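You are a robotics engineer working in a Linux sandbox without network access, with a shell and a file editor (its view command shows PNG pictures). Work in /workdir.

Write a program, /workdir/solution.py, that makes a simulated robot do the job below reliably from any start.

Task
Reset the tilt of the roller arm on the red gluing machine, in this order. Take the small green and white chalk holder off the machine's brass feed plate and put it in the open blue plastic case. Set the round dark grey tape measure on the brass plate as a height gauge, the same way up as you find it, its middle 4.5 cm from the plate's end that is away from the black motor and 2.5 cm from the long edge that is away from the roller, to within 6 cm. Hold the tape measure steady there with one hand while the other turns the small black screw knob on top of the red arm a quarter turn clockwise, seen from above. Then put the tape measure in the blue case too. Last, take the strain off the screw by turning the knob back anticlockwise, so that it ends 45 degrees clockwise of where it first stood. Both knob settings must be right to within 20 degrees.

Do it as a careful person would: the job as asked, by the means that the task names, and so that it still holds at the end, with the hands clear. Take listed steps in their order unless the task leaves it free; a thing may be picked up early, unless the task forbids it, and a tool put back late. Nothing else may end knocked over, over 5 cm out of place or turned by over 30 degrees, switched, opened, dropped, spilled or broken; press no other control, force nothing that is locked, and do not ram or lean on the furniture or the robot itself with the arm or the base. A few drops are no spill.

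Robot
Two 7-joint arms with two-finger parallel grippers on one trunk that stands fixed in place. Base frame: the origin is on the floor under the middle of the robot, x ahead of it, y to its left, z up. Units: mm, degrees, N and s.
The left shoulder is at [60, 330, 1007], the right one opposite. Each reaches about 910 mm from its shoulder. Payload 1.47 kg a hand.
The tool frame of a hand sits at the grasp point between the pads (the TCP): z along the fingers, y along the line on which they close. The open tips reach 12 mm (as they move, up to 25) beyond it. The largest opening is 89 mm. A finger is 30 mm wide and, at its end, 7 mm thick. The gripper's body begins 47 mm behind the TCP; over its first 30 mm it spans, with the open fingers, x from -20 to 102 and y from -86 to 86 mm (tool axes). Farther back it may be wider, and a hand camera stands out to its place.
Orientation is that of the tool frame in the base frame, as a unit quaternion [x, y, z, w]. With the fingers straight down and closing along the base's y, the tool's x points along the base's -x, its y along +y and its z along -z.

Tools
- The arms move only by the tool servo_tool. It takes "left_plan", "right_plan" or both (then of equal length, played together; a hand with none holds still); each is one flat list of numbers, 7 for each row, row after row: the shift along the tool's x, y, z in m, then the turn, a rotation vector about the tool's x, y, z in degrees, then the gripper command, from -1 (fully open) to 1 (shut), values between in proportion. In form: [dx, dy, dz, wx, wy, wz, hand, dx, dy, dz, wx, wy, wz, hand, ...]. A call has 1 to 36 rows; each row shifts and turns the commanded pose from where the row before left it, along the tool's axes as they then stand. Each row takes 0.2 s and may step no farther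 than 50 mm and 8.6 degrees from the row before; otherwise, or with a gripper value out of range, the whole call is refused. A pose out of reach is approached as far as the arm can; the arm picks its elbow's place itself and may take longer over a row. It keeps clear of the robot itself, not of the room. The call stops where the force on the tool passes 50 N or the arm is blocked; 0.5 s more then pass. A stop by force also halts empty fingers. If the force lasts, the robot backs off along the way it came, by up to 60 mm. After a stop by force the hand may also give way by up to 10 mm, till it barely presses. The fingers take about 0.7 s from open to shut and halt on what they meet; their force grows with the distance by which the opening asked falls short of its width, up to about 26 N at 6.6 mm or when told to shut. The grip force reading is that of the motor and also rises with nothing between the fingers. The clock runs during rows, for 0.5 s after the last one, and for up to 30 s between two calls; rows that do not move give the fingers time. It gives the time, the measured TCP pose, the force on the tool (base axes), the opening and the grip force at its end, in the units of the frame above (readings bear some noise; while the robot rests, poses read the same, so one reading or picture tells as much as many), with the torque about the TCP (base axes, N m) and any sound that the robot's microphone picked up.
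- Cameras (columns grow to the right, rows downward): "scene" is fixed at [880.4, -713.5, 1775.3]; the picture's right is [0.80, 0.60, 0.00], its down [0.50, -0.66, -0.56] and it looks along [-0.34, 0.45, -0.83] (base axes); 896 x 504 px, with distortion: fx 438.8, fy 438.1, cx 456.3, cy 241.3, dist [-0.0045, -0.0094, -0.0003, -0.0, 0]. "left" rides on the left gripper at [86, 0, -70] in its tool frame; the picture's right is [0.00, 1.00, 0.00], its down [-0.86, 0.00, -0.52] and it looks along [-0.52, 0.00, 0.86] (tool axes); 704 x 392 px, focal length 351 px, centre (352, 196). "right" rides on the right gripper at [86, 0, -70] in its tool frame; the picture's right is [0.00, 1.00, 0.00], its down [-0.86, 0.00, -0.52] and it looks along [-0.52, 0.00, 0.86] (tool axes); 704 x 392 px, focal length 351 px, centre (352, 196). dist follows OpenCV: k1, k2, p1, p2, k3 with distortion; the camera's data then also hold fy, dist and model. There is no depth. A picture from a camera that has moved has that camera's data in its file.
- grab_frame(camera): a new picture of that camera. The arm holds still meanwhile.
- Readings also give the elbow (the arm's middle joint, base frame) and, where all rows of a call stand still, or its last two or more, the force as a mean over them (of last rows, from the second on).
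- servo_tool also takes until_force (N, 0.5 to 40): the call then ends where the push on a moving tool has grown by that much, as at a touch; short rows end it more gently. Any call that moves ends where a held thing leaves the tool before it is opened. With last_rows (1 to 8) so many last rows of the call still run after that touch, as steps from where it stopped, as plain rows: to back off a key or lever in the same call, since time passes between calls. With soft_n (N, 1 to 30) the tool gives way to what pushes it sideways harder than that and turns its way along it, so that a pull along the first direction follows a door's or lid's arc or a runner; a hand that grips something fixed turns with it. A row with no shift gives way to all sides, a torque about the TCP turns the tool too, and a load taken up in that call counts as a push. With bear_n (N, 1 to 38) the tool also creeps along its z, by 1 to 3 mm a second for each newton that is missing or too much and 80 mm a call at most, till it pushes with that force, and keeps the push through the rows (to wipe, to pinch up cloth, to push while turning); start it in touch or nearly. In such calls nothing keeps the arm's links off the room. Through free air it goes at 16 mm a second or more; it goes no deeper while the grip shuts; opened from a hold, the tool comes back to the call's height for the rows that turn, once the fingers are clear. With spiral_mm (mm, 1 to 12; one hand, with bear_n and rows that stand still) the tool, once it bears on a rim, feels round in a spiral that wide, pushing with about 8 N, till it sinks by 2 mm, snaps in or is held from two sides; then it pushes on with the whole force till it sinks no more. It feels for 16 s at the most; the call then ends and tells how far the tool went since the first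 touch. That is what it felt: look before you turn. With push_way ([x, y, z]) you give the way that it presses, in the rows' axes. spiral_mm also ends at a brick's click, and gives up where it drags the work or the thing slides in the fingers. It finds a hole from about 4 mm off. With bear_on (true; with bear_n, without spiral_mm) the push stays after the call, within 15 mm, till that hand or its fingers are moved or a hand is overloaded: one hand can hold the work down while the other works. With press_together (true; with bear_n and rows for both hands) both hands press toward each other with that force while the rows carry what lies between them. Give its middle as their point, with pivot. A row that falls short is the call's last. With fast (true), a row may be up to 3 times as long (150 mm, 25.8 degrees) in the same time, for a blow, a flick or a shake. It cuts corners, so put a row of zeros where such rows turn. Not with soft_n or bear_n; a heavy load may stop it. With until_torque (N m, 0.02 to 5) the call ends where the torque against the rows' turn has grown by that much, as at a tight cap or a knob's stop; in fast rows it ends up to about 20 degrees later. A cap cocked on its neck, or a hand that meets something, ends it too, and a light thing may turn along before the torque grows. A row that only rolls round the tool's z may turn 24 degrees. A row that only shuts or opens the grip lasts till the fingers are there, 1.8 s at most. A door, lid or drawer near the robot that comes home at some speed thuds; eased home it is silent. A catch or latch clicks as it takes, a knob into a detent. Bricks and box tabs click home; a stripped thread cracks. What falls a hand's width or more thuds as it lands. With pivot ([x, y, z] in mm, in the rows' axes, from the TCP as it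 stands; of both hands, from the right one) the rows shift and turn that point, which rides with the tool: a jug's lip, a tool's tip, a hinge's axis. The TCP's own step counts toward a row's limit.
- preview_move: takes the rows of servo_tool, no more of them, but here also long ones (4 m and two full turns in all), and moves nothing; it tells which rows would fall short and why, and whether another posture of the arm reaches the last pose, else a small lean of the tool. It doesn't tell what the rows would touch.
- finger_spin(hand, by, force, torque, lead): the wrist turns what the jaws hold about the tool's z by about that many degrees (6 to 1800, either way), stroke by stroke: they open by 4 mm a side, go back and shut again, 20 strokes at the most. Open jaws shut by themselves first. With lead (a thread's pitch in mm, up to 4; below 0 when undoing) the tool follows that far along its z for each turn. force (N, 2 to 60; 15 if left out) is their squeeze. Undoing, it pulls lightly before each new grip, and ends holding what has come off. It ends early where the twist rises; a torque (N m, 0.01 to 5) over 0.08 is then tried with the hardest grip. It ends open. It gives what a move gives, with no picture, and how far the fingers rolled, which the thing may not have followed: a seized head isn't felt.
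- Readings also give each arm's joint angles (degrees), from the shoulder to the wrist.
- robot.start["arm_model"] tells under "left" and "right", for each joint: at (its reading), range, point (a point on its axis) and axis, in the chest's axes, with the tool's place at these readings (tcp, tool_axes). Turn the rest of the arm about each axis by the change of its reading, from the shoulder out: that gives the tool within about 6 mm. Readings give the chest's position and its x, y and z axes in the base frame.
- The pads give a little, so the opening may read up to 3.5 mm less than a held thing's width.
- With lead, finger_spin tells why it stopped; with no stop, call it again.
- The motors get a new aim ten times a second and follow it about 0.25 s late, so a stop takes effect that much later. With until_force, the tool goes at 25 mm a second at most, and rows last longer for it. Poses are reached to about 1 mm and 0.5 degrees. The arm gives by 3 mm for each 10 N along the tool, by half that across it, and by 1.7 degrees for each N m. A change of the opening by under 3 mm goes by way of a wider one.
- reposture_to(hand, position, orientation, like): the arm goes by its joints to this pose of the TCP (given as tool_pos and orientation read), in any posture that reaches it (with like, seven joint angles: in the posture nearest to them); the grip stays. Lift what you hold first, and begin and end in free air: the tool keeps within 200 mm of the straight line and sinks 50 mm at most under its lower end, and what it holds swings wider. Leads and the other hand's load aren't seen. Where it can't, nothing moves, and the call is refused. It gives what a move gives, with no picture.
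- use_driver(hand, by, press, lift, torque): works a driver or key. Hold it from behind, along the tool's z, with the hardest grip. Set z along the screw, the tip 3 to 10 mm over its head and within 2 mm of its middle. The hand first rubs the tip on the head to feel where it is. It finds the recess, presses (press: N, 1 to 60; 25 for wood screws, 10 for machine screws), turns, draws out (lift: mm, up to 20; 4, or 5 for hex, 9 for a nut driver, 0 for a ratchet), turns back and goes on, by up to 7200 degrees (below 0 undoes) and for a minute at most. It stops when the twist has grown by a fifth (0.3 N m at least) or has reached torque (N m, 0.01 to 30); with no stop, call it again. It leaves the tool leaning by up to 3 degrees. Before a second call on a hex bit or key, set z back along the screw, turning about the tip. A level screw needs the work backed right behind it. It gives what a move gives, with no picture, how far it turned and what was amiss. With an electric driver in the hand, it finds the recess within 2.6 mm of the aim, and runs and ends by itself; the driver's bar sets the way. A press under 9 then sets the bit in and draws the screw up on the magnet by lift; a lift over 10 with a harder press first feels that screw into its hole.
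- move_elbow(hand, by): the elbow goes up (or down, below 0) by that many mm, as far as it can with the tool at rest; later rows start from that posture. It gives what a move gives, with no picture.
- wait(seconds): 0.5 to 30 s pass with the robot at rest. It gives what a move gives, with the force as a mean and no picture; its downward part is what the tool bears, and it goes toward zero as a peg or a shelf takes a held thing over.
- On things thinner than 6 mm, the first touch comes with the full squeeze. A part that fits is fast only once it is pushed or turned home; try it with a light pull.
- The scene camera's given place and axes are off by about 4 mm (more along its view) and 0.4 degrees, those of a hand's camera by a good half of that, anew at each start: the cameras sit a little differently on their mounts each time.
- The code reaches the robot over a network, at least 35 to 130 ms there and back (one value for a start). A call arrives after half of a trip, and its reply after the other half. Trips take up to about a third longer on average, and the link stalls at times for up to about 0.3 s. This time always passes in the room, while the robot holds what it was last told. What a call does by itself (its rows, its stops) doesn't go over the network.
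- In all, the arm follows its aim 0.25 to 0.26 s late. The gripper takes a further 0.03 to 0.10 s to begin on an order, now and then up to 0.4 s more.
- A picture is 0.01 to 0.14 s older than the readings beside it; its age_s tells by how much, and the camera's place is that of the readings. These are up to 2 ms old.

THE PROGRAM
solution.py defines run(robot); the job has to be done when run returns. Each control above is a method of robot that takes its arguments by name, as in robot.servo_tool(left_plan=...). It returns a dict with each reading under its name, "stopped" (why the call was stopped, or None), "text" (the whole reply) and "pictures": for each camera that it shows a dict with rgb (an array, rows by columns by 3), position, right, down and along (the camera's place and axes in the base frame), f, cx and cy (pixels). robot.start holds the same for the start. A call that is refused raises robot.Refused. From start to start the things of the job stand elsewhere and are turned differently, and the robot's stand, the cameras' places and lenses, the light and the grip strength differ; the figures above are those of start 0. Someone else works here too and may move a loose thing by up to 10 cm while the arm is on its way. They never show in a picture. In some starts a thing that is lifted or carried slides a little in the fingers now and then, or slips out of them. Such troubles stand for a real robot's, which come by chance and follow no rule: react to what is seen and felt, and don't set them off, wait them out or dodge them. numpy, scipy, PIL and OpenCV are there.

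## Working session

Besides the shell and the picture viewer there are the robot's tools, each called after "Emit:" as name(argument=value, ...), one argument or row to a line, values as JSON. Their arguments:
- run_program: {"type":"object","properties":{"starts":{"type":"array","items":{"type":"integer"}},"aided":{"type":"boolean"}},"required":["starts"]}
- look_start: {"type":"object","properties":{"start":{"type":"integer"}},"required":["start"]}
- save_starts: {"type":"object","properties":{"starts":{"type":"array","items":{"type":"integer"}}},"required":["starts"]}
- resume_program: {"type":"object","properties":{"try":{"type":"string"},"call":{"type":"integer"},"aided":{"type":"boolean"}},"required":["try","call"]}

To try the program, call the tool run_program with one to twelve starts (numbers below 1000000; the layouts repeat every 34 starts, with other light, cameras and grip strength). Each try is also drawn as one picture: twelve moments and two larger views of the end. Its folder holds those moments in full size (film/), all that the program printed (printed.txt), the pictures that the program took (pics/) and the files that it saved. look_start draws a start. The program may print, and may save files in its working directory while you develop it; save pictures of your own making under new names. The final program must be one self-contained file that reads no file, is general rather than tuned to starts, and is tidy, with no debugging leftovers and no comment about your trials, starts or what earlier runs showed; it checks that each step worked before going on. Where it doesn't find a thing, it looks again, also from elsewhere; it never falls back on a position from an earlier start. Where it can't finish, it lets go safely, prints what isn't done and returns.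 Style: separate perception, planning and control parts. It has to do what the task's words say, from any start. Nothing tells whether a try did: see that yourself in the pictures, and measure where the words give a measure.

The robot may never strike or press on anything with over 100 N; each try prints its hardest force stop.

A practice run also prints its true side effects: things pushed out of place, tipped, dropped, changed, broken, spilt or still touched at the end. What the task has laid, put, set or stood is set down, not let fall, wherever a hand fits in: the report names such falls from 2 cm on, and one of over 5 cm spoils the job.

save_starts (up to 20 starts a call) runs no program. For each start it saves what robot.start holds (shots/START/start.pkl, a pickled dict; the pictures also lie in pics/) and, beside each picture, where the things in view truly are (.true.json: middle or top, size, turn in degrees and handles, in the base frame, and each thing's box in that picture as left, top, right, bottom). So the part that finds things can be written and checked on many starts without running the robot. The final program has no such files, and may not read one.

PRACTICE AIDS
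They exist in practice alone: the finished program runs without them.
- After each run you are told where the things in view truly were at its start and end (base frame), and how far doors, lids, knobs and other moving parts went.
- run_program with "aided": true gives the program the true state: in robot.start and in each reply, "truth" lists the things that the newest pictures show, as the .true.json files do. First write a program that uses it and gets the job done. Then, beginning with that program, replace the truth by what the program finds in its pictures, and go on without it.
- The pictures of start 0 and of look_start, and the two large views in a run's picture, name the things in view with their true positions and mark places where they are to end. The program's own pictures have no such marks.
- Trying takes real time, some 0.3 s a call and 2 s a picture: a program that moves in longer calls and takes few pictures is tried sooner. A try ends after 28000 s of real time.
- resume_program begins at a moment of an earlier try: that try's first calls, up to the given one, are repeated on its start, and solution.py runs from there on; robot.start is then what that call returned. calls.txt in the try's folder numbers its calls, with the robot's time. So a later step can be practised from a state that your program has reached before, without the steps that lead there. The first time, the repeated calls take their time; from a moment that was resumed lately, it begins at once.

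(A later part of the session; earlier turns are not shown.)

```bash
cd /workdir; cat dev/p1_shapes.py dev/p2_perception.py
```

```text
"""Reset the tilt of the roller arm on the red gluing machine.

The right hand carries the things and turns the knob; the left hand steadies the tape measure.
Lengths are in mm, angles in degrees and forces in N. The parts of this file are geometry, shapes,
perception, planning, control and the job.
"""
import itertools
from collections import namedtuple

import cv2
import numpy as np
from scipy.optimize import least_squares, minimize
from scipy.spatial.transform import Rotation


class Trouble(Exception):
    """A step did not work."""


class Slip(Trouble):
    """A held thing has left the fingers."""

    def __init__(self, shape):
        super().__init__(f"{shape.NAME} slipped out of the fingers")
        self.shape = shape


class Hopeless(Trouble):
    """A step cannot work, however often it is tried."""


class Moved(Trouble):
    """A thing is no longer where it was seen."""


# ======================================================================================================
# Geometry
# ======================================================================================================

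X, Y, Z = np.eye(3)


def unit(v):
    return v / np.linalg.norm(v, axis=-1, keepdims=True)


def wrap(angle, period=360.0):
    return (angle + period / 2) % period - period / 2


def turn(axis, angle):
    return Rotation.from_rotvec(np.radians(angle) * np.asarray(axis, float)).as_matrix()


def azimuth(v):
    return float(np.degrees(np.arctan2(v[1], v[0])))


def heading(angle):
    return np.array([np.cos(np.radians(angle)), np.sin(np.radians(angle)), 0.0])


def grid(xs, ys, zs):
    return np.array(list(itertools.product(*map(np.atleast_1d, (xs, ys, zs)))), float)


def ring(centre, a, b, count=24):
    """Points round the ellipse with the half axes a and b."""
    t = np.linspace(0, 2 * np.pi, count, endpoint=False)[:, None]
    return np.asarray(centre, float) + np.cos(t) * a + np.sin(t) * b


def rectangle(half_x, half_y, z, x=0.0):
    return np.array([[x + i * half_x, j * half_y, z] for i, j in ((1, 1), (-1, 1), (-1, -1), (1, -1))], float)


def loop(points):
    """The segments of a closed line through the points."""
    return np.stack([points, np.roll(points, -1, axis=0)], axis=1)


def silhouette(points, eye):
    """The segments that bound the convex hull of the points, seen from the eye."""
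    along = unit(points.mean(0) - eye)
    across = np.linalg.svd(along[None])[2][1:]
    flat = (points - eye) @ across.T / ((points - eye) @ along)[:, None]
    return loop(points[cv2.convexHull((1000 * flat).astype(np.float32), returnPoints=False)[:, 0]])


class Pose:
    """A frame with origin p and axes R. Calling it takes points out of that frame."""

    def __init__(self, p=(0, 0, 0), R=np.eye(3)):
        self.p, self.R = np.array(p, float), np.array(R, float)

    def __call__(self, points):
        return np.asarray(points, float) @ self.R.T + self.p

    def __matmul__(self, other):
        return Pose(self(other.p), self.R @ other.R)

    def local(self, points):
        return (np.asarray(points, float) - self.p) @ self.R

    def inverse(self):
        return Pose(-self.p @ self.R, self.R.T)

    def shifted(self, by):
        return Pose(self.p + by, self.R)

    def distance(self, other):
        return float(np.linalg.norm(self.p - other.p))

    def angle(self, other):
        return float(np.degrees(Rotation.from_matrix(self.R.T @ other.R).magnitude()))

    @property
    def yaw(self):
        return azimuth(self.R[:, 0])

    @property
    def tilt(self):
        return float(np.degrees(np.arccos(np.clip(self.R[2, 2], -1, 1))))


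def upright(p, yaw):
    return Pose(p, turn(Z, yaw))


def underside(shape, pose):
    """The level of a thing's lowest point."""
    return float(pose(shape.POINTS)[:, 2].min())


class Box:
    def __init__(self, pose, xs, ys, zs):
        low, high = np.array([xs, ys, zs], float).T
        self.pose, self.half = pose @ Pose((low + high) / 2), (high - low) / 2

    def excess(self, local):
        return np.abs(local) - self.half

    def distance(self, points):
        """Signed distance of the points from the surface."""
        q = self.excess(self.pose.local(points))
        return np.linalg.norm(np.maximum(q, 0), axis=-1) + np.minimum(q.max(-1), 0)


class Rod(Box):
    def __init__(self, pose, a, b, radius):
        a, b = np.array(a, float), np.array(b, float)
        axes = Rotation.align_vectors([b - a], [Z])[0].as_matrix()
        self.pose, self.half = pose @ Pose((a + b) / 2, axes), np.array([radius, np.linalg.norm(b - a) / 2])

    def excess(self, local):
        return np.stack([np.hypot(local[..., 0], local[..., 1]), np.abs(local[..., 2])], -1) - self.half


# ======================================================================================================
# Shapes, each in its own frame
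# ======================================================================================================

class Machine:
    """Origin: the middle of the brass plate's face; x toward the motor, y toward the roller."""
    RISE = 161.0                                  # of the plate over the table
    FAR_PLATE = (0.0, 95.0, -3.0)                 # the steel plate behind the roller
    GAUGE = np.array([-45.0, -5.0, 0.0])          # where the tape measure is asked to stand
    LAST_STAND = -85.0                            # with its middle any farther out, it might tip off
    LANE = -14.0                                  # there a finger has room between it and the roller
    BOARD = ((-240, 340), (-200, 235), (-161, -115))    # under the machine, with the insoles on it
    TRAY = ((-185, 900), (235, 900), (-161, -80))       # behind the machine
    TABLE = ((-600, 220), (-230, 900))                  # as far as the right arm reaches
    FREE_TABLE = grid(range(-470, -320, 35), range(-100, 301, 50), -RISE)    # in front of the board
    KNOB = np.array([170.7, -24.0, 82.0])
    ROLLER = ((-78, 49.3, 31), (131, 49.3, 31), 23.3)
    ARM = ((185, 49.3, 31), (270, 49.3, 31), 21.5)
    EDGES = np.array([[(-96, -26.7, -0.5), (90, -33.4, -0.2)], [(87.7, -30, 0), (88.7, -8, 0)],
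                      [(-98.3, -25, 0), (-98.3, -8, 0)], [(-90.5, 10, 0), (-90.5, 30, 0)],
                      [(-105.7, -5, -8), (-105.7, 110, -8)], [(-88, 112.7, -4), (95, 110.5, -4)],
                      [(159, -50, 39.4), (159, 20, 39.4)], [(159, -53, 39.4), (180, -53, 39.4)]])

    @classmethod
    def outline(cls, eye):
        lines = [cls.EDGES, Knob.outline(eye - cls.KNOB, lobes=0) + cls.KNOB]
        for a, b, radius in (cls.ROLLER, cls.ARM):
            sides = silhouette(np.vstack([ring(end, radius * Y, radius * Z, 72) for end in (a, b)]), eye)
            lines.append(sides[np.abs(sides[:, 0, 0] - sides[:, 1, 0]) > 1])
        return np.concatenate(lines)

    @classmethod
    def solids(cls, pose):
        return cls.parts(pose) + [Box(pose, *cls.BOARD), Box(pose, *cls.TRAY)]

    @classmethod
    def parts(cls, pose):
        boxes = [((-97, 90), (-33, 40), (-8, 0)),             # brass plate
                 ((-106, 95), (-6, 112), (-120, -7)),         # bracket and frame
                 ((-88, 95), (60, 112), (-10, -3)),           # steel plate
                 ((93, 130), (-14, 20), (-40, 18)),           # brass block
                 ((95, 300), (-55, 118), (-160, -8)),         # red body
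                 ((159, 181), (-53, 30), (0, 40)),            # cross arm
                 ((120, 290), (72, 122), (-10, 44))]          # hinge
        rods = [cls.ROLLER,
                ((-92, 49.3, 31), (-78, 49.3, 31), 13),       # roller cap
                ((131, 49.3, 31), (290, 49.3, 31), 23),       # red arm
                ((124, 10, 0), (124, 10, 29), 8),             # bolt
                ((153, -50, 25), (90, -50, -90), 7),          # spring
                ((206, 3, 27), (235, 6, 107), 6),             # lever
                ((170.7, -24, 40), (170.7, -24, 94), 24),     # knob
                ((266, -67, -10), (266, -67, 90), 37),        # cup
                ((336, 38, -100), (336, 38, 128), 50)]        # motor
        return [Box(pose, *box) for box in boxes] + [Rod(pose, *rod) for rod in rods]


class Knob:
    """Origin: its middle; x through one of its seven lobes."""
    PERIOD = 360 / 7
    WIDTH = 45.0

    @staticmethod
    def outline(eye, lobes=1.0):
        t = np.linspace(0, 2 * np.pi, 84, endpoint=False)
        radius = 22.0 + 2.0 * lobes * np.cos(7 * t)
        rim = np.stack([radius * np.cos(t), radius * np.sin(t), 0 * t], -1)
        rim[:, 2] = np.where(np.sum(rim * (eye - rim), -1) > 0, -3.0, 3.0)
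        return loop(rim)


class Case:
    """Origin: the middle of its floor; y along its longer side."""
    NAME = "the blue case"
    RISE = 4.0                                    # of the origin over what it stands on
    INSIDE = np.array([48.0, 56.5])
    RIM = 22.0
    POINTS = np.vstack([rectangle(51.3, 59.5, RIM), rectangle(51.3, 59.5, -RISE)])

    @classmethod
    def outline(cls, eye):
        return silhouette(cls.POINTS, eye)

    @classmethod
    def solids(cls, pose):
        (x, y), zs = cls.INSIDE, (-cls.RISE, cls.RIM)
        return [Box(pose, xs, ys, zs) for xs, ys in (((x, x + 4), (-y, y)), ((-x - 4, -x), (-y, y)),
                                                     ((-x - 4, x + 4), (y, y + 4)), ((-x - 4, x + 4), (-y - 4, -y)))]

    @classmethod
    def holds(cls, pose, shape, thing):
        corners = pose.local(thing(shape.POINTS))
        return bool(np.all(np.abs(corners[:, :2]) < cls.INSIDE + 5) and corners[:, 2].min() < cls.RIM / 2)


class Chalk:
    """Origin: the middle of its green body; x toward the chalk tip."""
    NAME = "the chalk holder"
    RISE = 5.5
    SPAN = ((-27.5, 37.0), (-6.0, 6.0), (-5.5, 5.5))
    POINTS = grid(np.linspace(-31.5, 37, 9), SPAN[1], SPAN[2])       # with room for a tip seen at the wrong end
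    LEANS = [(slope, roll) for slope in (0, -8, 8) for roll in (0, -15, 15, -30, 30)]    # that it is set down with

    @staticmethod
    def outline(eye):
        body = silhouette(grid((-27.3, 27.3), (-6, 6), (-5.5, 5.5)), eye)
        return np.concatenate([body, loop(rectangle(24.7, 4.1, 5.5))]) if unit(eye)[2] > 0.3 else body

    @staticmethod
    def unrolled(pose):
        """The pose without its roll about the long axis, which the fingers need not mind."""
        return upright(pose.p, pose.yaw) @ Pose(R=turn(Y, -np.degrees(np.arcsin(pose.R[2, 0]))))

    @staticmethod
    def tip_outline(eye):
        return silhouette(grid((27.5, 36.5), (-4.2, 4.2), (-4, 4)), eye)

    @classmethod
    def solids(cls, pose):
        return [Box(pose, *cls.SPAN)]


class Tape:
    """Origin: its middle; z away from its flat foot, x toward the hook and the lock button."""
    NAME = "the tape measure"
    RISE = 33.5
    SPAN = ((-36.0, 36.0), (-16.0, 16.0), (-33.5, 33.5))
    PROFILE = np.array([(x, 0, z) for x, z in (
        (-33, -33.5), (-36, -29), (-36, -18), (-36, -10), (-35, 0), (-32.5, 11), (-27, 21), (-16, 30), (-8, 32.7),
        (0, 33.5), (13, 30.5), (25, 21), (31.5, 8), (34, -2), (35.5, -10), (35.5, -18), (35.5, -29), (32, -33.5),
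        (16, -33.5), (0, -33.5), (-16, -33.5))])
    POINTS = np.vstack([PROFILE - 16 * Y, PROFILE, PROFILE + 16 * Y])
    LEANS = [(0, 0)]
    BUTTON = np.array([22.0, 0.0, 29.0])
    BLADE = np.array([36.0, 0.0, -19.5])          # where its yellow end shows

    @classmethod
    def outline(cls, eye):
        band = [cls.PROFILE + y * Y for y in (-14, 14)]
        caps = [ring((-1, y, 0), 24 * X, 24 * Z) for y in (-19.5, 19.5)]
        button = ring(cls.BUTTON, 8.1 * Y, 10.5 * np.cross(Y, unit(cls.BUTTON)), 16)
        seams = np.concatenate([loop(ring((-1, y, 0), 27 * X, 27 * Z)) for y in (-16.3, 16.3)])
        hook = loop(np.array([(36.5, -10, -18), (36.5, 10, -18), (36.5, 10, -32), (36.5, -10, -32)]))
        lines = [silhouette(np.vstack(band + caps + [button]), eye)]
        for marks, normals in ((seams, seams.mean(1) * (1, 0, 1)), (seams, seams.mean(1) * (0, 1, 0) / 2.5),
                               (loop(button), cls.BUTTON), (hook, X)):
            facing = np.sum(unit(normals) * unit(eye - marks.mean(1)), 1)
            lines.append(marks[facing > (0.5 if np.any(normals[..., 1]) else 0.3)])
        return np.concatenate(lines)

    @classmethod
    def solids(cls, pose):
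        return [Box(pose, *cls.SPAN)]


class Gripper:
    """Origin: the TCP; z along the fingers, y along the line on which they close."""
    WIDEST = 89.0
    HALF_WIDTH = 15.0                             # of a finger
    THICKNESS = ((0, 7), (6.9, 7), (7, 13.3), (15, 13.3), (23, 13.3), (31, 13.3), (38, 13.3), (46, 19.4),
                 (55, 27.7), (62, 34))            # of a finger, by the distance from its tip
    CAMERA = Pose((86, 0, -70), turn(Y, -31.2) @ turn(Z, 90))

    @staticmethod
    def tip(opening):
        """How far the finger tips reach beyond the TCP."""
        return np.sqrt(55.0 ** 2 - (opening / 2 - 9) ** 2) - 29.9

    @classmethod
    def finger(cls, opening, side):
        return np.vstack([grid(np.linspace(-cls.HALF_WIDTH, cls.HALF_WIDTH, 5),
                               side * (opening / 2 + np.array([0, thick])), cls.tip(opening) - back)
                          for back, thick in cls.THICKNESS])

    @classmethod
    def points(cls, opening):
        knuckle = min(86.0, 55 + 0.36 * opening)
        return np.vstack([cls.finger(opening, 1), cls.finger(opening, -1),
                          grid((-12, 0, 12), (-knuckle, knuckle), (-45, -60)),
                          grid((-28, 0, 28), np.linspace(-52, 52, 5), -47),
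                          grid((-38, 38), np.linspace(-52, 52, 5), (-75, -105, -135)),
                          grid(0, (-55, 55), (-80, -110, -140)),
                          grid((60, 82, 104), (-22, 0, 22), (-50, -85)),
                          ring(-180 * Z, 50 * X, 50 * Y, 8), ring(-250 * Z, 70 * X, 70 * Y, 8)])


# ======================================================================================================
# Perception
# ======================================================================================================

Sighting = namedtuple("Sighting", "pose score")


def best_of(candidates):
    """The candidate with the highest score, or None."""
    return max(filter(None, candidates), key=lambda candidate: candidate.score, default=None)


def ramp(value, low, high):
    return np.clip((value - low) / (high - low), 0, 1)


def redness(r, g, b):
    return ramp((r - np.maximum(g, b)) / (r + 20), 0.35, 0.5)


def brassiness(r, g, b):
    return ramp((np.minimum(r, g) - b) / (g + 20), 0.15, 0.3) * ramp(g / (r + 1), 0.68, 0.78)


def blueness(r, g, b):
    return ramp((b - r) / (b + 30), 0.2, 0.6)


def greenness(r, g, b):
    return ramp((g - np.maximum(r, b)) / (g + 30), 0.0, 0.2)


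def lightness(r, g, b):
    return np.log(np.minimum(np.minimum(r, g), b) + 15)


def darkness(r, g, b):
    return 1 - ramp(np.maximum(np.maximum(r, g), b), 75, 110)
< truncated lines 382-515 >
        counts = np.ceil(np.linalg.norm(segments[:, 1] - segments[:, 0], axis=1) / 2).astype(int)
        ways = np.repeat(unit(segments[:, 1] - segments[:, 0]), counts, axis=0)
        points = np.vstack([a + (b - a) * (np.arange(n)[:, None] + 0.5) / n for (a, b), n in zip(segments, counts)])
        pixels = view.project(pose(points))
        across = reach * unit(view.project(pose(points + ways)) - pixels + 1e-9)[:, ::-1] * (1, -1)
        shown = view.shows(pixels + across) & view.shows(pixels - across)
        if shown.mean() > 0.3:
            probes.append((view, points[shown], across[shown]))

    def score(near):
        strengths = [np.zeros(1)]
        for view, points, across in probes:
            pixels = view.project(near(points))
            a, b = view.colours(np.stack([pixels + across, pixels - across]))
            strengths.append(np.tanh(np.linalg.norm(a - b, axis=1) / (0.3 * np.mean(a + b, 1) + 15)))
        return float(np.concatenate(strengths).mean())

    return score


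def fit(views, outline, pose, shifts=(X, Y), axes=(Z,), reaches=(3.0, 1.5, 1.0)):
    """Shift the pose along some ways and turn it about some axes till the outline lies on the pictures' edges."""
    size = np.linalg.norm(outline(500 * Z), axis=-1).max()
    pixel = np.mean([view.pose.distance(pose) / view.focal[0] for view in views])
    zoom, free = max(1.0, 0.5 / pixel), len(shifts) + len(axes)

    def moved(x):
        return Pose(pose.p + x[:len(shifts)] @ shifts, turn(x[len(shifts):] @ axes, np.degrees(1 / size)) @ pose.R)

    for reach in zoom * np.array(reaches):
        score = edge_score(views, outline, pose, reach)
        simplex = np.vstack([np.zeros(free), np.eye(free) * reach * pixel])
        best = minimize(lambda x: -score(moved(x)), np.zeros(free), method="Nelder-Mead",
                        options=dict(initial_simplex=simplex, xatol=0.05, fatol=1e-4))
        pose = moved(best.x)
    return Sighting(pose, edge_score(views, outline, pose, 2 * zoom)(pose))


def span(half, step):
    return np.arange(-half, half + step / 2, step)


def machine_pattern(at):
    """A red arm in line with a bare roller, and brass beside that."""
    arm, cross_arm = grid(range(145, 280, 22), (40, 58), 48), grid(170, (-45, 5, 20), 39)
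    plate, roller = grid(range(-75, 80, 30), (-20, 0), 0), grid(range(-60, 100, 30), 49, 48)
    return (at(redness, arm) + 0.5 * at(redness, cross_arm) + at(brassiness, plate) - at(redness, roller)
            - at(redness, plate) - at(brassiness, grid(range(-75, 80, 30), -50, 0))
            - 0.5 * at(redness, grid(range(165, 180, 10), (-30, -18), 85)))


def case_pattern(at):
    """A blue rectangle with no blue round it."""
    rim = np.vstack([grid((-44, 44), span(50, 25), 12), grid(span(22, 22), (-52, 52), 12)])
    sides = [grid(s * 64, span(50, 25), 12) for s in (-1, 1)] + [grid(span(44, 22), s * 72, 12) for s in (-1, 1)]
    return at(blueness, rim) - sum(at(blueness, side) for side in sides) / 2


def tape_pattern(at):
    """A grey band with a light button and light caps, on the black table."""
    button = at(lightness, Tape.BUTTON + grid((-3, 3), (-3, 3), 0))
    crown = np.vstack([grid(x, (-8, 0, 8), z) for x, z in ((-18, 30), (-8, 34), (2, 34))])
    band = at(lightness, crown)
    caps = np.minimum(*(at(lightness, grid((-10, 0, 10), y, 24)) for y in (-18, 18)))
    around = ring(np.zeros(3), 55 * X, 40 * Y, 14)
    flanks = np.maximum(*(at(lightness, grid((-20, 0, 20), y, 24)) for y in (-32, 32)))
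    steps = np.minimum([button - band, 1.5 * (band - at(lightness, around)), caps - flanks], 0.8)
    return (steps.min(0) + steps.mean(0)) / 2 * at(greyness, crown) * at(darkness, around) ** 2


def shaded_tape_pattern(at):
    """A dull grey band with a light button, on brass or in the case."""
    crown = np.vstack([grid(x, (-9, 0, 9), z) for x, z in ((-29, 19), (-18, 30), (-8, 34), (2, 34))])
    body = np.vstack([crown, grid(29, (-12, 12), 19), grid(14, (-12, 12), 30)])
    button = at(lightness, Tape.BUTTON + grid((-3, 3), (-3, 3), 0)) - at(lightness, crown)
    around = np.vstack([grid((-25, 0, 25), (-27, 27), 19), grid((-48, 48), (-8, 8), 0)])
    steps = np.minimum([button, at(dullness, body) - at(dullness, around)], 0.8)
    return (steps.min(0) + steps.mean(0)) / 2 * at(dullness, crown)


def rolled_tape_pattern(at):
    """A grey band, lighter than the black table or duller than anything else round it."""
    band = np.vstack([grid(x, (-10, 0, 10), z) for x, z in ((-22, 24), (-8, 32), (8, 32), (22, 24))])
    sides = [grid((-20, 0, 20), y, 24) for y in (-29, 29)] + [grid(x, (-10, 0, 10), 0) for x in (-50, 50)]
    on_black = np.mean([np.minimum(at(lightness, band) - at(lightness, side), 0.6) for side in sides], 0)
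    around = np.vstack(sides)
    return at(greyness, band) * np.maximum(1.5 * on_black * at(darkness, around),
                                           at(dullness, band) - at(dullness, around))


def lying_tape_pattern(at):
    """A light grey disc in a dark grey ring."""
    cap, rim = ring(17 * Z, 23 * X, 23 * Y), ring(15 * Z, 30.5 * X, 30.5 * Y)
    steps = [at(lightness, inner) - at(lightness, outer) for inner, outer in zip(np.split(cap, 4), np.split(rim, 4))]
    return (np.min(steps, 0) + np.mean(steps, 0)) * at(greyness, cap) * at(greyness, rim)


def green_bar_pattern(at):
    """A plain green side of the chalk holder."""
    along = span(21, 7)
    around = np.vstack([grid(along, (-13, 13), 5.5), grid((-33, 33), (-3, 3), 5.5)])
    return at(greenness, grid(span(24, 8), (-3, 0, 3), 5.5)) - 1.5 * at(greenness, around)


def chalk_pattern(at):
    """A white strip in a green frame. Glare may wash out one of the frame's long sides."""
    along = span(21, 7)
    strip = grid(along, 0, 5.5)
    sides, ends = [grid(along, y, 5.5) for y in (-5.3, 5.3)], [grid(x, (-2, 0, 2), 5.5) for x in (-26.3, 26.3)]
    green = np.mean([at(greenness, border) for border in sides + ends], 0) - at(greenness, strip)
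    ridge = at(lightness, strip) - np.max([at(lightness, border) for border in sides + ends], 0)
    return np.minimum(2 * green, ridge + 0.2) + 0.3 * (2 * green + ridge)


def find_machine(views, shoulder):
    """Search the arm's reach for the red machine with its brass plate, at any bench height."""
    found = [scan(views, machine_pattern, Pose((*shoulder[:2], z)), np.arange(200, 1000, 12.0), span(800, 12),
                  np.arange(0, 360, 8))[0] for z in shoulder[2] - np.arange(40, 250, 40)]
    best = best_of(found)
    return best.pose if best.score > 1.0 else None


def fit_machine(views, rough):
    """Fit the machine's edges, starting from the colour pattern's best place at each of several yaws."""
    def hint(frame, yaws):
        return scan(views, machine_pattern, frame, span(40, 4), span(40, 4), yaws)[0]

    def refined(pose):
        pose = fit(views, Machine.outline, pose, shifts=(X, Y, Z), reaches=(7, 3.5, 1.8)).pose
        score = edge_score(views, Machine.outline, pose, 2.0)
        pose = max((pose.shifted(pose.R @ (x * X)) for x in span(40, 1.5)), key=score)
        return fit(views, Machine.outline, pose, shifts=(X, Y, Z), reaches=(2.5, 1.5, 1))

    middle = best_of(hint(rough.shifted(z * Z), span(12, 2)) for z in span(80, 10)).pose
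    return best_of(refined(hint(middle, np.array([yaw])).pose) for yaw in span(9, 3))


def fit_knob(view, rough):
    """The knob's pose. Its yaw is that of some lobe."""
    plain = fit([view], lambda eye: Knob.outline(eye, lobes=0), rough, reaches=(5, 3)).pose
    starts = [plain @ upright((0, 0, 0), yaw) for yaw in np.linspace(0, Knob.PERIOD, 6, endpoint=False)]
    best = best_of(fit([view], Knob.outline, start, reaches=(2, 1.2)) for start in starts)
    return best.pose if best.score > 0.55 and best.pose.distance(rough) < 10 else None


def point_chalk(views, pose):
    """Turn the holder's pose end for end if the white chalk tip shows at its other end."""
    def tip_score(either):
        light = pattern_score(views, lambda at: at(lightness, grid((30, 32, 34), (-2, 0, 2), 4)), either)
        return edge_score(views, Chalk.tip_outline, either, 1.5)(either) + 0.7 * min(light, np.log(150))

    return max((pose, pose @ upright((0, 0, 0), 180)), key=tip_score)


def blade_score(views, tape):
    """From 1, where the blade's yellow end shows just as the pose has it, to -1; 0 if it would face away."""
    lines = tape(Tape.BLADE + grid(0, span(6, 2), span(10, 1)).reshape(7, -1, 3))
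    scores = []
    for view in views:
        if unit(tape.local(view.pose.p) - Tape.BLADE)[0] > 0.4:
            yellow = brassiness(*np.moveaxis(view.colours(view.project(lines)), -1, 0)).mean(0)
            scores.append(min(1, 5 * np.max(yellow[5:-5] - np.maximum(yellow[:-10], yellow[10:])) - 1))
    return max(-1, *scores) if scores else 0


def has_rolled(views, tape):
    """Whether the blade shows on top of a tape measure that otherwise looks upright."""
    return any(blade_score(views, tape @ Pose(R=turn(Z, yaw) @ turn(Y, -roll))) > 0.3
               for yaw in (0, 180) for roll in range(94, 150, 12))


Looks = namedtuple("Looks", "step yaws pattern_needed edges_needed")
LOOKS = {Case: Looks(4.0, np.arange(0, 180, 8), 0.45, 0.75),
         Chalk: Looks(1.3, np.arange(0, 180, 4), 0.5, 0.55),
         Tape: Looks(2.5, np.arange(0, 360, 12), 0.15, 0.6)}


def search(views, shape, pattern, frame, half_x, half_y):
    """The best sighting of a thing that rests on a patch round the origin of the frame, or None."""
    looks = LOOKS[shape]
    hints = scan(views, pattern, frame.shifted(shape.RISE * Z), span(half_x, looks.step), span(half_y, looks.step),
                 looks.yaws, count=2 if shape is Case else 6)
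    found = []
    for hint in hints:
        if hint.score > looks.pattern_needed:
            pixel = np.mean([view.pose.distance(hint.pose) / view.focal[0] for view in views])
            pose, edges = fit(views, shape.outline, hint.pose, reaches=(max(2.5, looks.step / pixel), 1.5, 1))
            colours = pattern_score(views, pattern, pose)
            if edges > looks.edges_needed and colours > looks.pattern_needed:
                found.append(Sighting(pose, edges + 0.3 * colours))
    return best_of(found)


def find(views, shape, scene, middle, half):
    """The pose of a loose thing on any surface within `half` of the middle, or None."""
    patterns = {Case: case_pattern, Chalk: chalk_pattern, Tape: tape_pattern}
    patches = [(views, patterns[shape], Pose((*middle[:2], scene.table)), half, half)]
    if shape is not Case:
        patterns[Tape] = shaded_tape_pattern
        machine = scene.machine
        near_side = [view for view in views if shape is Tape or machine.local(view.pose.p)[1] < 50]
        far_side = [view for view in views if shape is Tape or machine.local(view.pose.p)[1] > 50]
        raised = [(near_side, machine, 110, 42), (far_side, machine @ Pose(Machine.FAR_PLATE), 110, 28)]
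        if Case in scene.things:
            raised.append((views, scene.things[Case], *Case.INSIDE))
        patches += [(some, patterns[shape], frame, x, y) for some, frame, x, y in raised
                    if some and np.all(np.abs(frame.local(middle)[:2]) < (x + half, y + half))]
    found = [search(some, shape, *patch) for some, *patch in patches]
    if found[0] and not scene.is_open_table(found[0].pose.p, shape):
        found.pop(0)
    best = best_of(seen for seen in found if seen and scene.could_rest(shape, seen.pose))
    if best and shape is Chalk:
        return point_chalk(views, best.pose)
    return None if not best or shape is Tape and has_rolled(views, best.pose) else best.pose


Rest = namedtuple("Rest", "pattern rise yaws turns")      # a way to lie, and the turns that its pattern leaves open
RESTS = {Chalk: [Rest(chalk_pattern, Chalk.RISE, np.arange(0, 180, 4), [np.eye(3)]),
                 Rest(green_bar_pattern, Chalk.RISE, np.arange(0, 180, 6), [turn(X, 180)])],
         Tape: [Rest(rolled_tape_pattern, Tape.RISE, np.arange(0, 180, 12),
                     [turn(Z, yaw) @ turn(Y, roll) for yaw in (0, 180) for roll in range(0, 360, 15)]),
                Rest(lying_tape_pattern, Tape.SPAN[1][1], np.zeros(1),
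                     [turn(Z, yaw) @ turn(X, roll) for yaw in range(0, 360, 15) for roll in (90, -90)])]}


def likeness(views, shape, pose):
    """The pose with how well it explains the pictures."""
    blade = blade_score(views, pose) if shape is Tape else 0
    return Sighting(pose, edge_score(views, shape.outline, pose, 2.0)(pose) + 0.08 * blade)


def range_in(views, shape, rest, hint, eye):
    """The best full pose along the line of sight from the eye through the hint."""
    ray = (eye - hint.p) / (eye - hint.p)[2]
    starts = []
    for R in rest.turns:
        score = edge_score(views, shape.outline, hint @ Pose(R=R), 4.0)
        pose = max((Pose(hint.p + up * ray, hint.R @ R) for up in span(32, 4)), key=score)
        starts.append(Sighting(pose, score(pose) + (0.08 * blade_score(views, pose) if shape is Tape else 0)))
    axes = (Z, hint.R[:, 1]) if shape is Chalk else (X, Y, Z)
    return best_of(likeness(views, shape, fit(views, shape.outline, start.pose, (X, Y, Z), axes, (5, 3, 1.5)).pose)
                   for start in sorted(starts, key=lambda start: start.score)[-4:])


def find_fallen(views, shape, scene, middle, half, plain):
    """The pose of a thing that may lie any way up at any level, or None. It takes two pictures or more.

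    `plain` is its pose, if any, supposing that it stands as usual; that one is kept unless another is better.
    """
    looks, hints = LOOKS[shape], []
    steps = span(half, max(looks.step, half / 200))
    for view, rest, level in itertools.product(views, RESTS[shape], scene.table + np.array([5, 35, Machine.RISE])):
        hint, = scan([view], rest.pattern, Pose((*middle[:2], level + rest.rise)), steps, steps, rest.yaws)
        if hint.score > looks.pattern_needed:
            hints.append((hint, rest, view.pose.p))
    found = [range_in(views, shape, rest, hint.pose, eye)
             for hint, rest, eye in sorted(hints, key=lambda item: -item[0].score)[:4]]
    best = best_of(seen for seen in found if seen.score > looks.edges_needed and scene.could_rest(shape, seen.pose))
    if plain and (not best or best.pose.distance(plain) < 6 and best.pose.tilt < 10
                  or likeness(views, shape, plain).score > best.score - 0.02):
        return plain
    if not best:
        return None
    pose = best.pose.shifted(max(0, scene.table - underside(shape, best.pose)) * Z)
    return point_chalk(views, pose) if shape is Chalk else pose


def confirm(view, shape, pose):
    """The pose refined, if the picture shows the thing still there; else None."""
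    seen = fit([view], shape.outline, pose, reaches=(4, 2, 1.2))
    still = seen.pose.distance(pose) < 8 and seen.pose.angle(pose) < 8
    return seen.pose if still and seen.score > LOOKS[shape].edges_needed - 0.08 else None
```

```bash
cd /workdir; sed -n 36,175p dev/p2_perception.py
```

```text
def darkness(r, g, b):
    return 1 - ramp(np.maximum(np.maximum(r, g), b), 75, 110)


def greyness(r, g, b):
    top = np.maximum(np.maximum(r, g), b)
    return 1 - ramp((top - np.minimum(np.minimum(r, g), b)) / (top + 30), 0.18, 0.33)


def dullness(r, g, b):
    return greyness(r, g, b) * (1 - ramp(np.maximum(np.maximum(r, g), b), 140, 200))


class View:
    """A picture with its camera. `hidden` lists groups of points whose hulls cover the room in it."""

    def __init__(self, picture, hidden=()):
        axes = np.column_stack([picture[key] for key in ("right", "down", "along")])
        self.given = self.pose = Pose(picture["position"], Rotation.from_matrix(axes).as_matrix())
        self.focal = np.array([picture["f"], picture.get("fy", picture["f"])])
        self.centre = np.array([picture["cx"], picture["cy"]])
        self.radial = picture.get("dist", (0, 0))[:2]
        self.raw = np.ascontiguousarray(picture["rgb"], np.uint8)
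        self.rgb = cv2.GaussianBlur(self.raw.astype(np.float32), (0, 0), 0.7)
        free = np.ones(self.raw.shape[:2], np.uint8)
        for points in hidden:
            ahead = points[self.pose.local(points)[:, 2] > 10]
            cv2.fillConvexPoly(free, cv2.convexHull(self.project(ahead).astype(np.int32)), 0)
        self.free = cv2.erode(free, np.ones((13, 13), np.uint8))

    def remount(self, mount):
        self.pose = self.given @ mount

    def project(self, points):
        local = self.pose.local(points)
        flat = local[..., :2] / np.maximum(local[..., 2:], 1.0)
        r2 = np.minimum(np.sum(flat * flat, -1, keepdims=True), 2.0)
        return self.centre + self.focal * flat * (1 + self.radial[0] * r2 + self.radial[1] * r2 * r2)

    @staticmethod
    def _pick(image, pixels, method):
        at = np.clip(pixels - 0.5, -9, 9999).astype(np.float32)
        picked = cv2.remap(image, at.reshape(-1, pixels.shape[-2], 2), None, method)
        return picked.reshape(pixels.shape[:-1] + image.shape[2:])

    def colours(self, pixels):
        return self._pick(self.rgb, pixels, cv2.INTER_LINEAR)

    def shows(self, pixels):
        return self._pick(self.free, pixels, cv2.INTER_NEAREST) > 0


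def calibrate_mount(views):
    """How a hand camera sits on its mount, from the features that its pictures have in common."""
    sift, matcher = cv2.SIFT_create(1500), cv2.BFMatcher()
    features = []
    for view in views:
        keys, descriptors = sift.detectAndCompute(cv2.cvtColor(view.raw, cv2.COLOR_RGB2GRAY), view.free)
        if len(keys) > 20:
            flat = (np.array([key.pt for key in keys]) + 0.25 - view.centre) / view.focal
            features.append((view.given, unit(np.c_[flat, np.ones(len(flat))]), descriptors))

    def misses(mount, a, rays_a, b, rays_b):
        a, b = a @ mount, b @ mount
        return 350 * np.sum(unit(np.cross(b.p - a.p, rays_a @ a.R.T)) * (rays_b @ b.R.T), 1)

    def as_mount(x):
        return Pose(x[:3], turn(x[3:], 1))

    pairs = []
    for (a, rays_a, marks_a), (b, rays_b, marks_b) in itertools.combinations(features, 2):
        same = np.array([(m.queryIdx, m.trainIdx) for m, n in matcher.knnMatch(marks_a, marks_b, 2)
                         if m.distance < 0.7 * n.distance])
        if a.distance(b) > 40 and len(same) >= 15:
            same = same[np.abs(misses(Pose(), a, rays_a[same[:, 0]], b, rays_b[same[:, 1]])) < 8]
            pairs.append((a, rays_a[same[:, 0]], b, rays_b[same[:, 1]]))

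    def residuals(x):
        mount = as_mount(x)
        return np.concatenate([misses(mount, *pair) for pair in pairs] + [x * np.repeat([0.2, 1.6], 3)])

    return as_mount(least_squares(residuals, np.zeros(6), loss="cauchy", f_scale=0.4).x)


def scan(views, pattern, frame, xs, ys, yaws, count=1):
    """The best places of a colour pattern on the grid xs by ys of the frame, each with its best yaw.

    The pattern is given `at(feature, points)`, the mean of a colour feature over some points of its shape.
    """
    step, maps = xs[1] - xs[0], {}

    def level(feature, z, pad):
        if (feature, z, pad) not in maps:
            gx, gy = np.meshgrid(*(a[0] + step * np.arange(-pad, len(a) + pad) for a in (xs, ys)))
            points = frame(np.stack([gx, gy, np.full(gx.shape, z)], -1))
            total, weight = np.zeros(gx.shape, np.float32), np.zeros(gx.shape, np.float32)
            for view in views:
                pixels = view.project(points)
                shown = view.shows(pixels)
                total += shown * feature(*np.moveaxis(view.colours(pixels), -1, 0))
                weight += shown
            maps[feature, z, pad] = np.stack([total / np.maximum(weight, 1), np.minimum(weight, 1)])
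        return maps[feature, z, pad]

    def at(feature, points, yaw):
        pad = int(np.hypot(points[:, 0], points[:, 1]).max() / step) + 1
        cells = pad + np.round(points @ turn(Z, yaw).T[:, :2] / step).astype(int)
        total, shown = sum(level(feature, z, pad)[:, j:j + len(ys), i:i + len(xs)]
                           for (i, j), z in zip(cells, points[:, 2]))
        return total / np.where(shown >= 0.6 * len(points), shown, np.nan)

    scores = np.nan_to_num([pattern(lambda feature, points: at(feature, points, yaw)) for yaw in yaws], nan=-9)
    found = []
    for _ in range(count):
        k, j, i = np.unravel_index(scores.argmax(), scores.shape)
        found.append(Sighting(frame @ upright((xs[i], ys[j], 0), yaws[k]), float(scores[k, j, i])))
        near = [np.abs(axis - axis[index]) < 6 * step for axis, index in ((ys, j), (xs, i))]
        scores[np.ix_(np.abs(wrap(yaws - yaws[k])) < 25, *near)] = -9
    return found


def pattern_score(views, pattern, pose):
    """How well a colour pattern shows at just this pose."""
    def at(feature, points):
        pixels = [view.project(pose(points)) for view in views]
        values = np.concatenate([feature(*view.colours(px).T)[view.shows(px)] for view, px in zip(views, pixels)])
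        return values.mean() if len(values) else 0.0

    return float(pattern(at))


def edge_score(views, outline, pose, reach):
    """A function that tells, from 0 to 1, how well the outline lies on edges at poses near this one."""
    probes = []
    for view in views:
        segments = outline(pose.local(view.pose.p))
        counts = np.ceil(np.linalg.norm(segments[:, 1] - segments[:, 0], axis=1) / 2).astype(int)
        ways = np.repeat(unit(segments[:, 1] - segments[:, 0]), counts, axis=0)
        points = np.vstack([a + (b - a) * (np.arange(n)[:, None] + 0.5) / n for (a, b), n in zip(segments, counts)])
```

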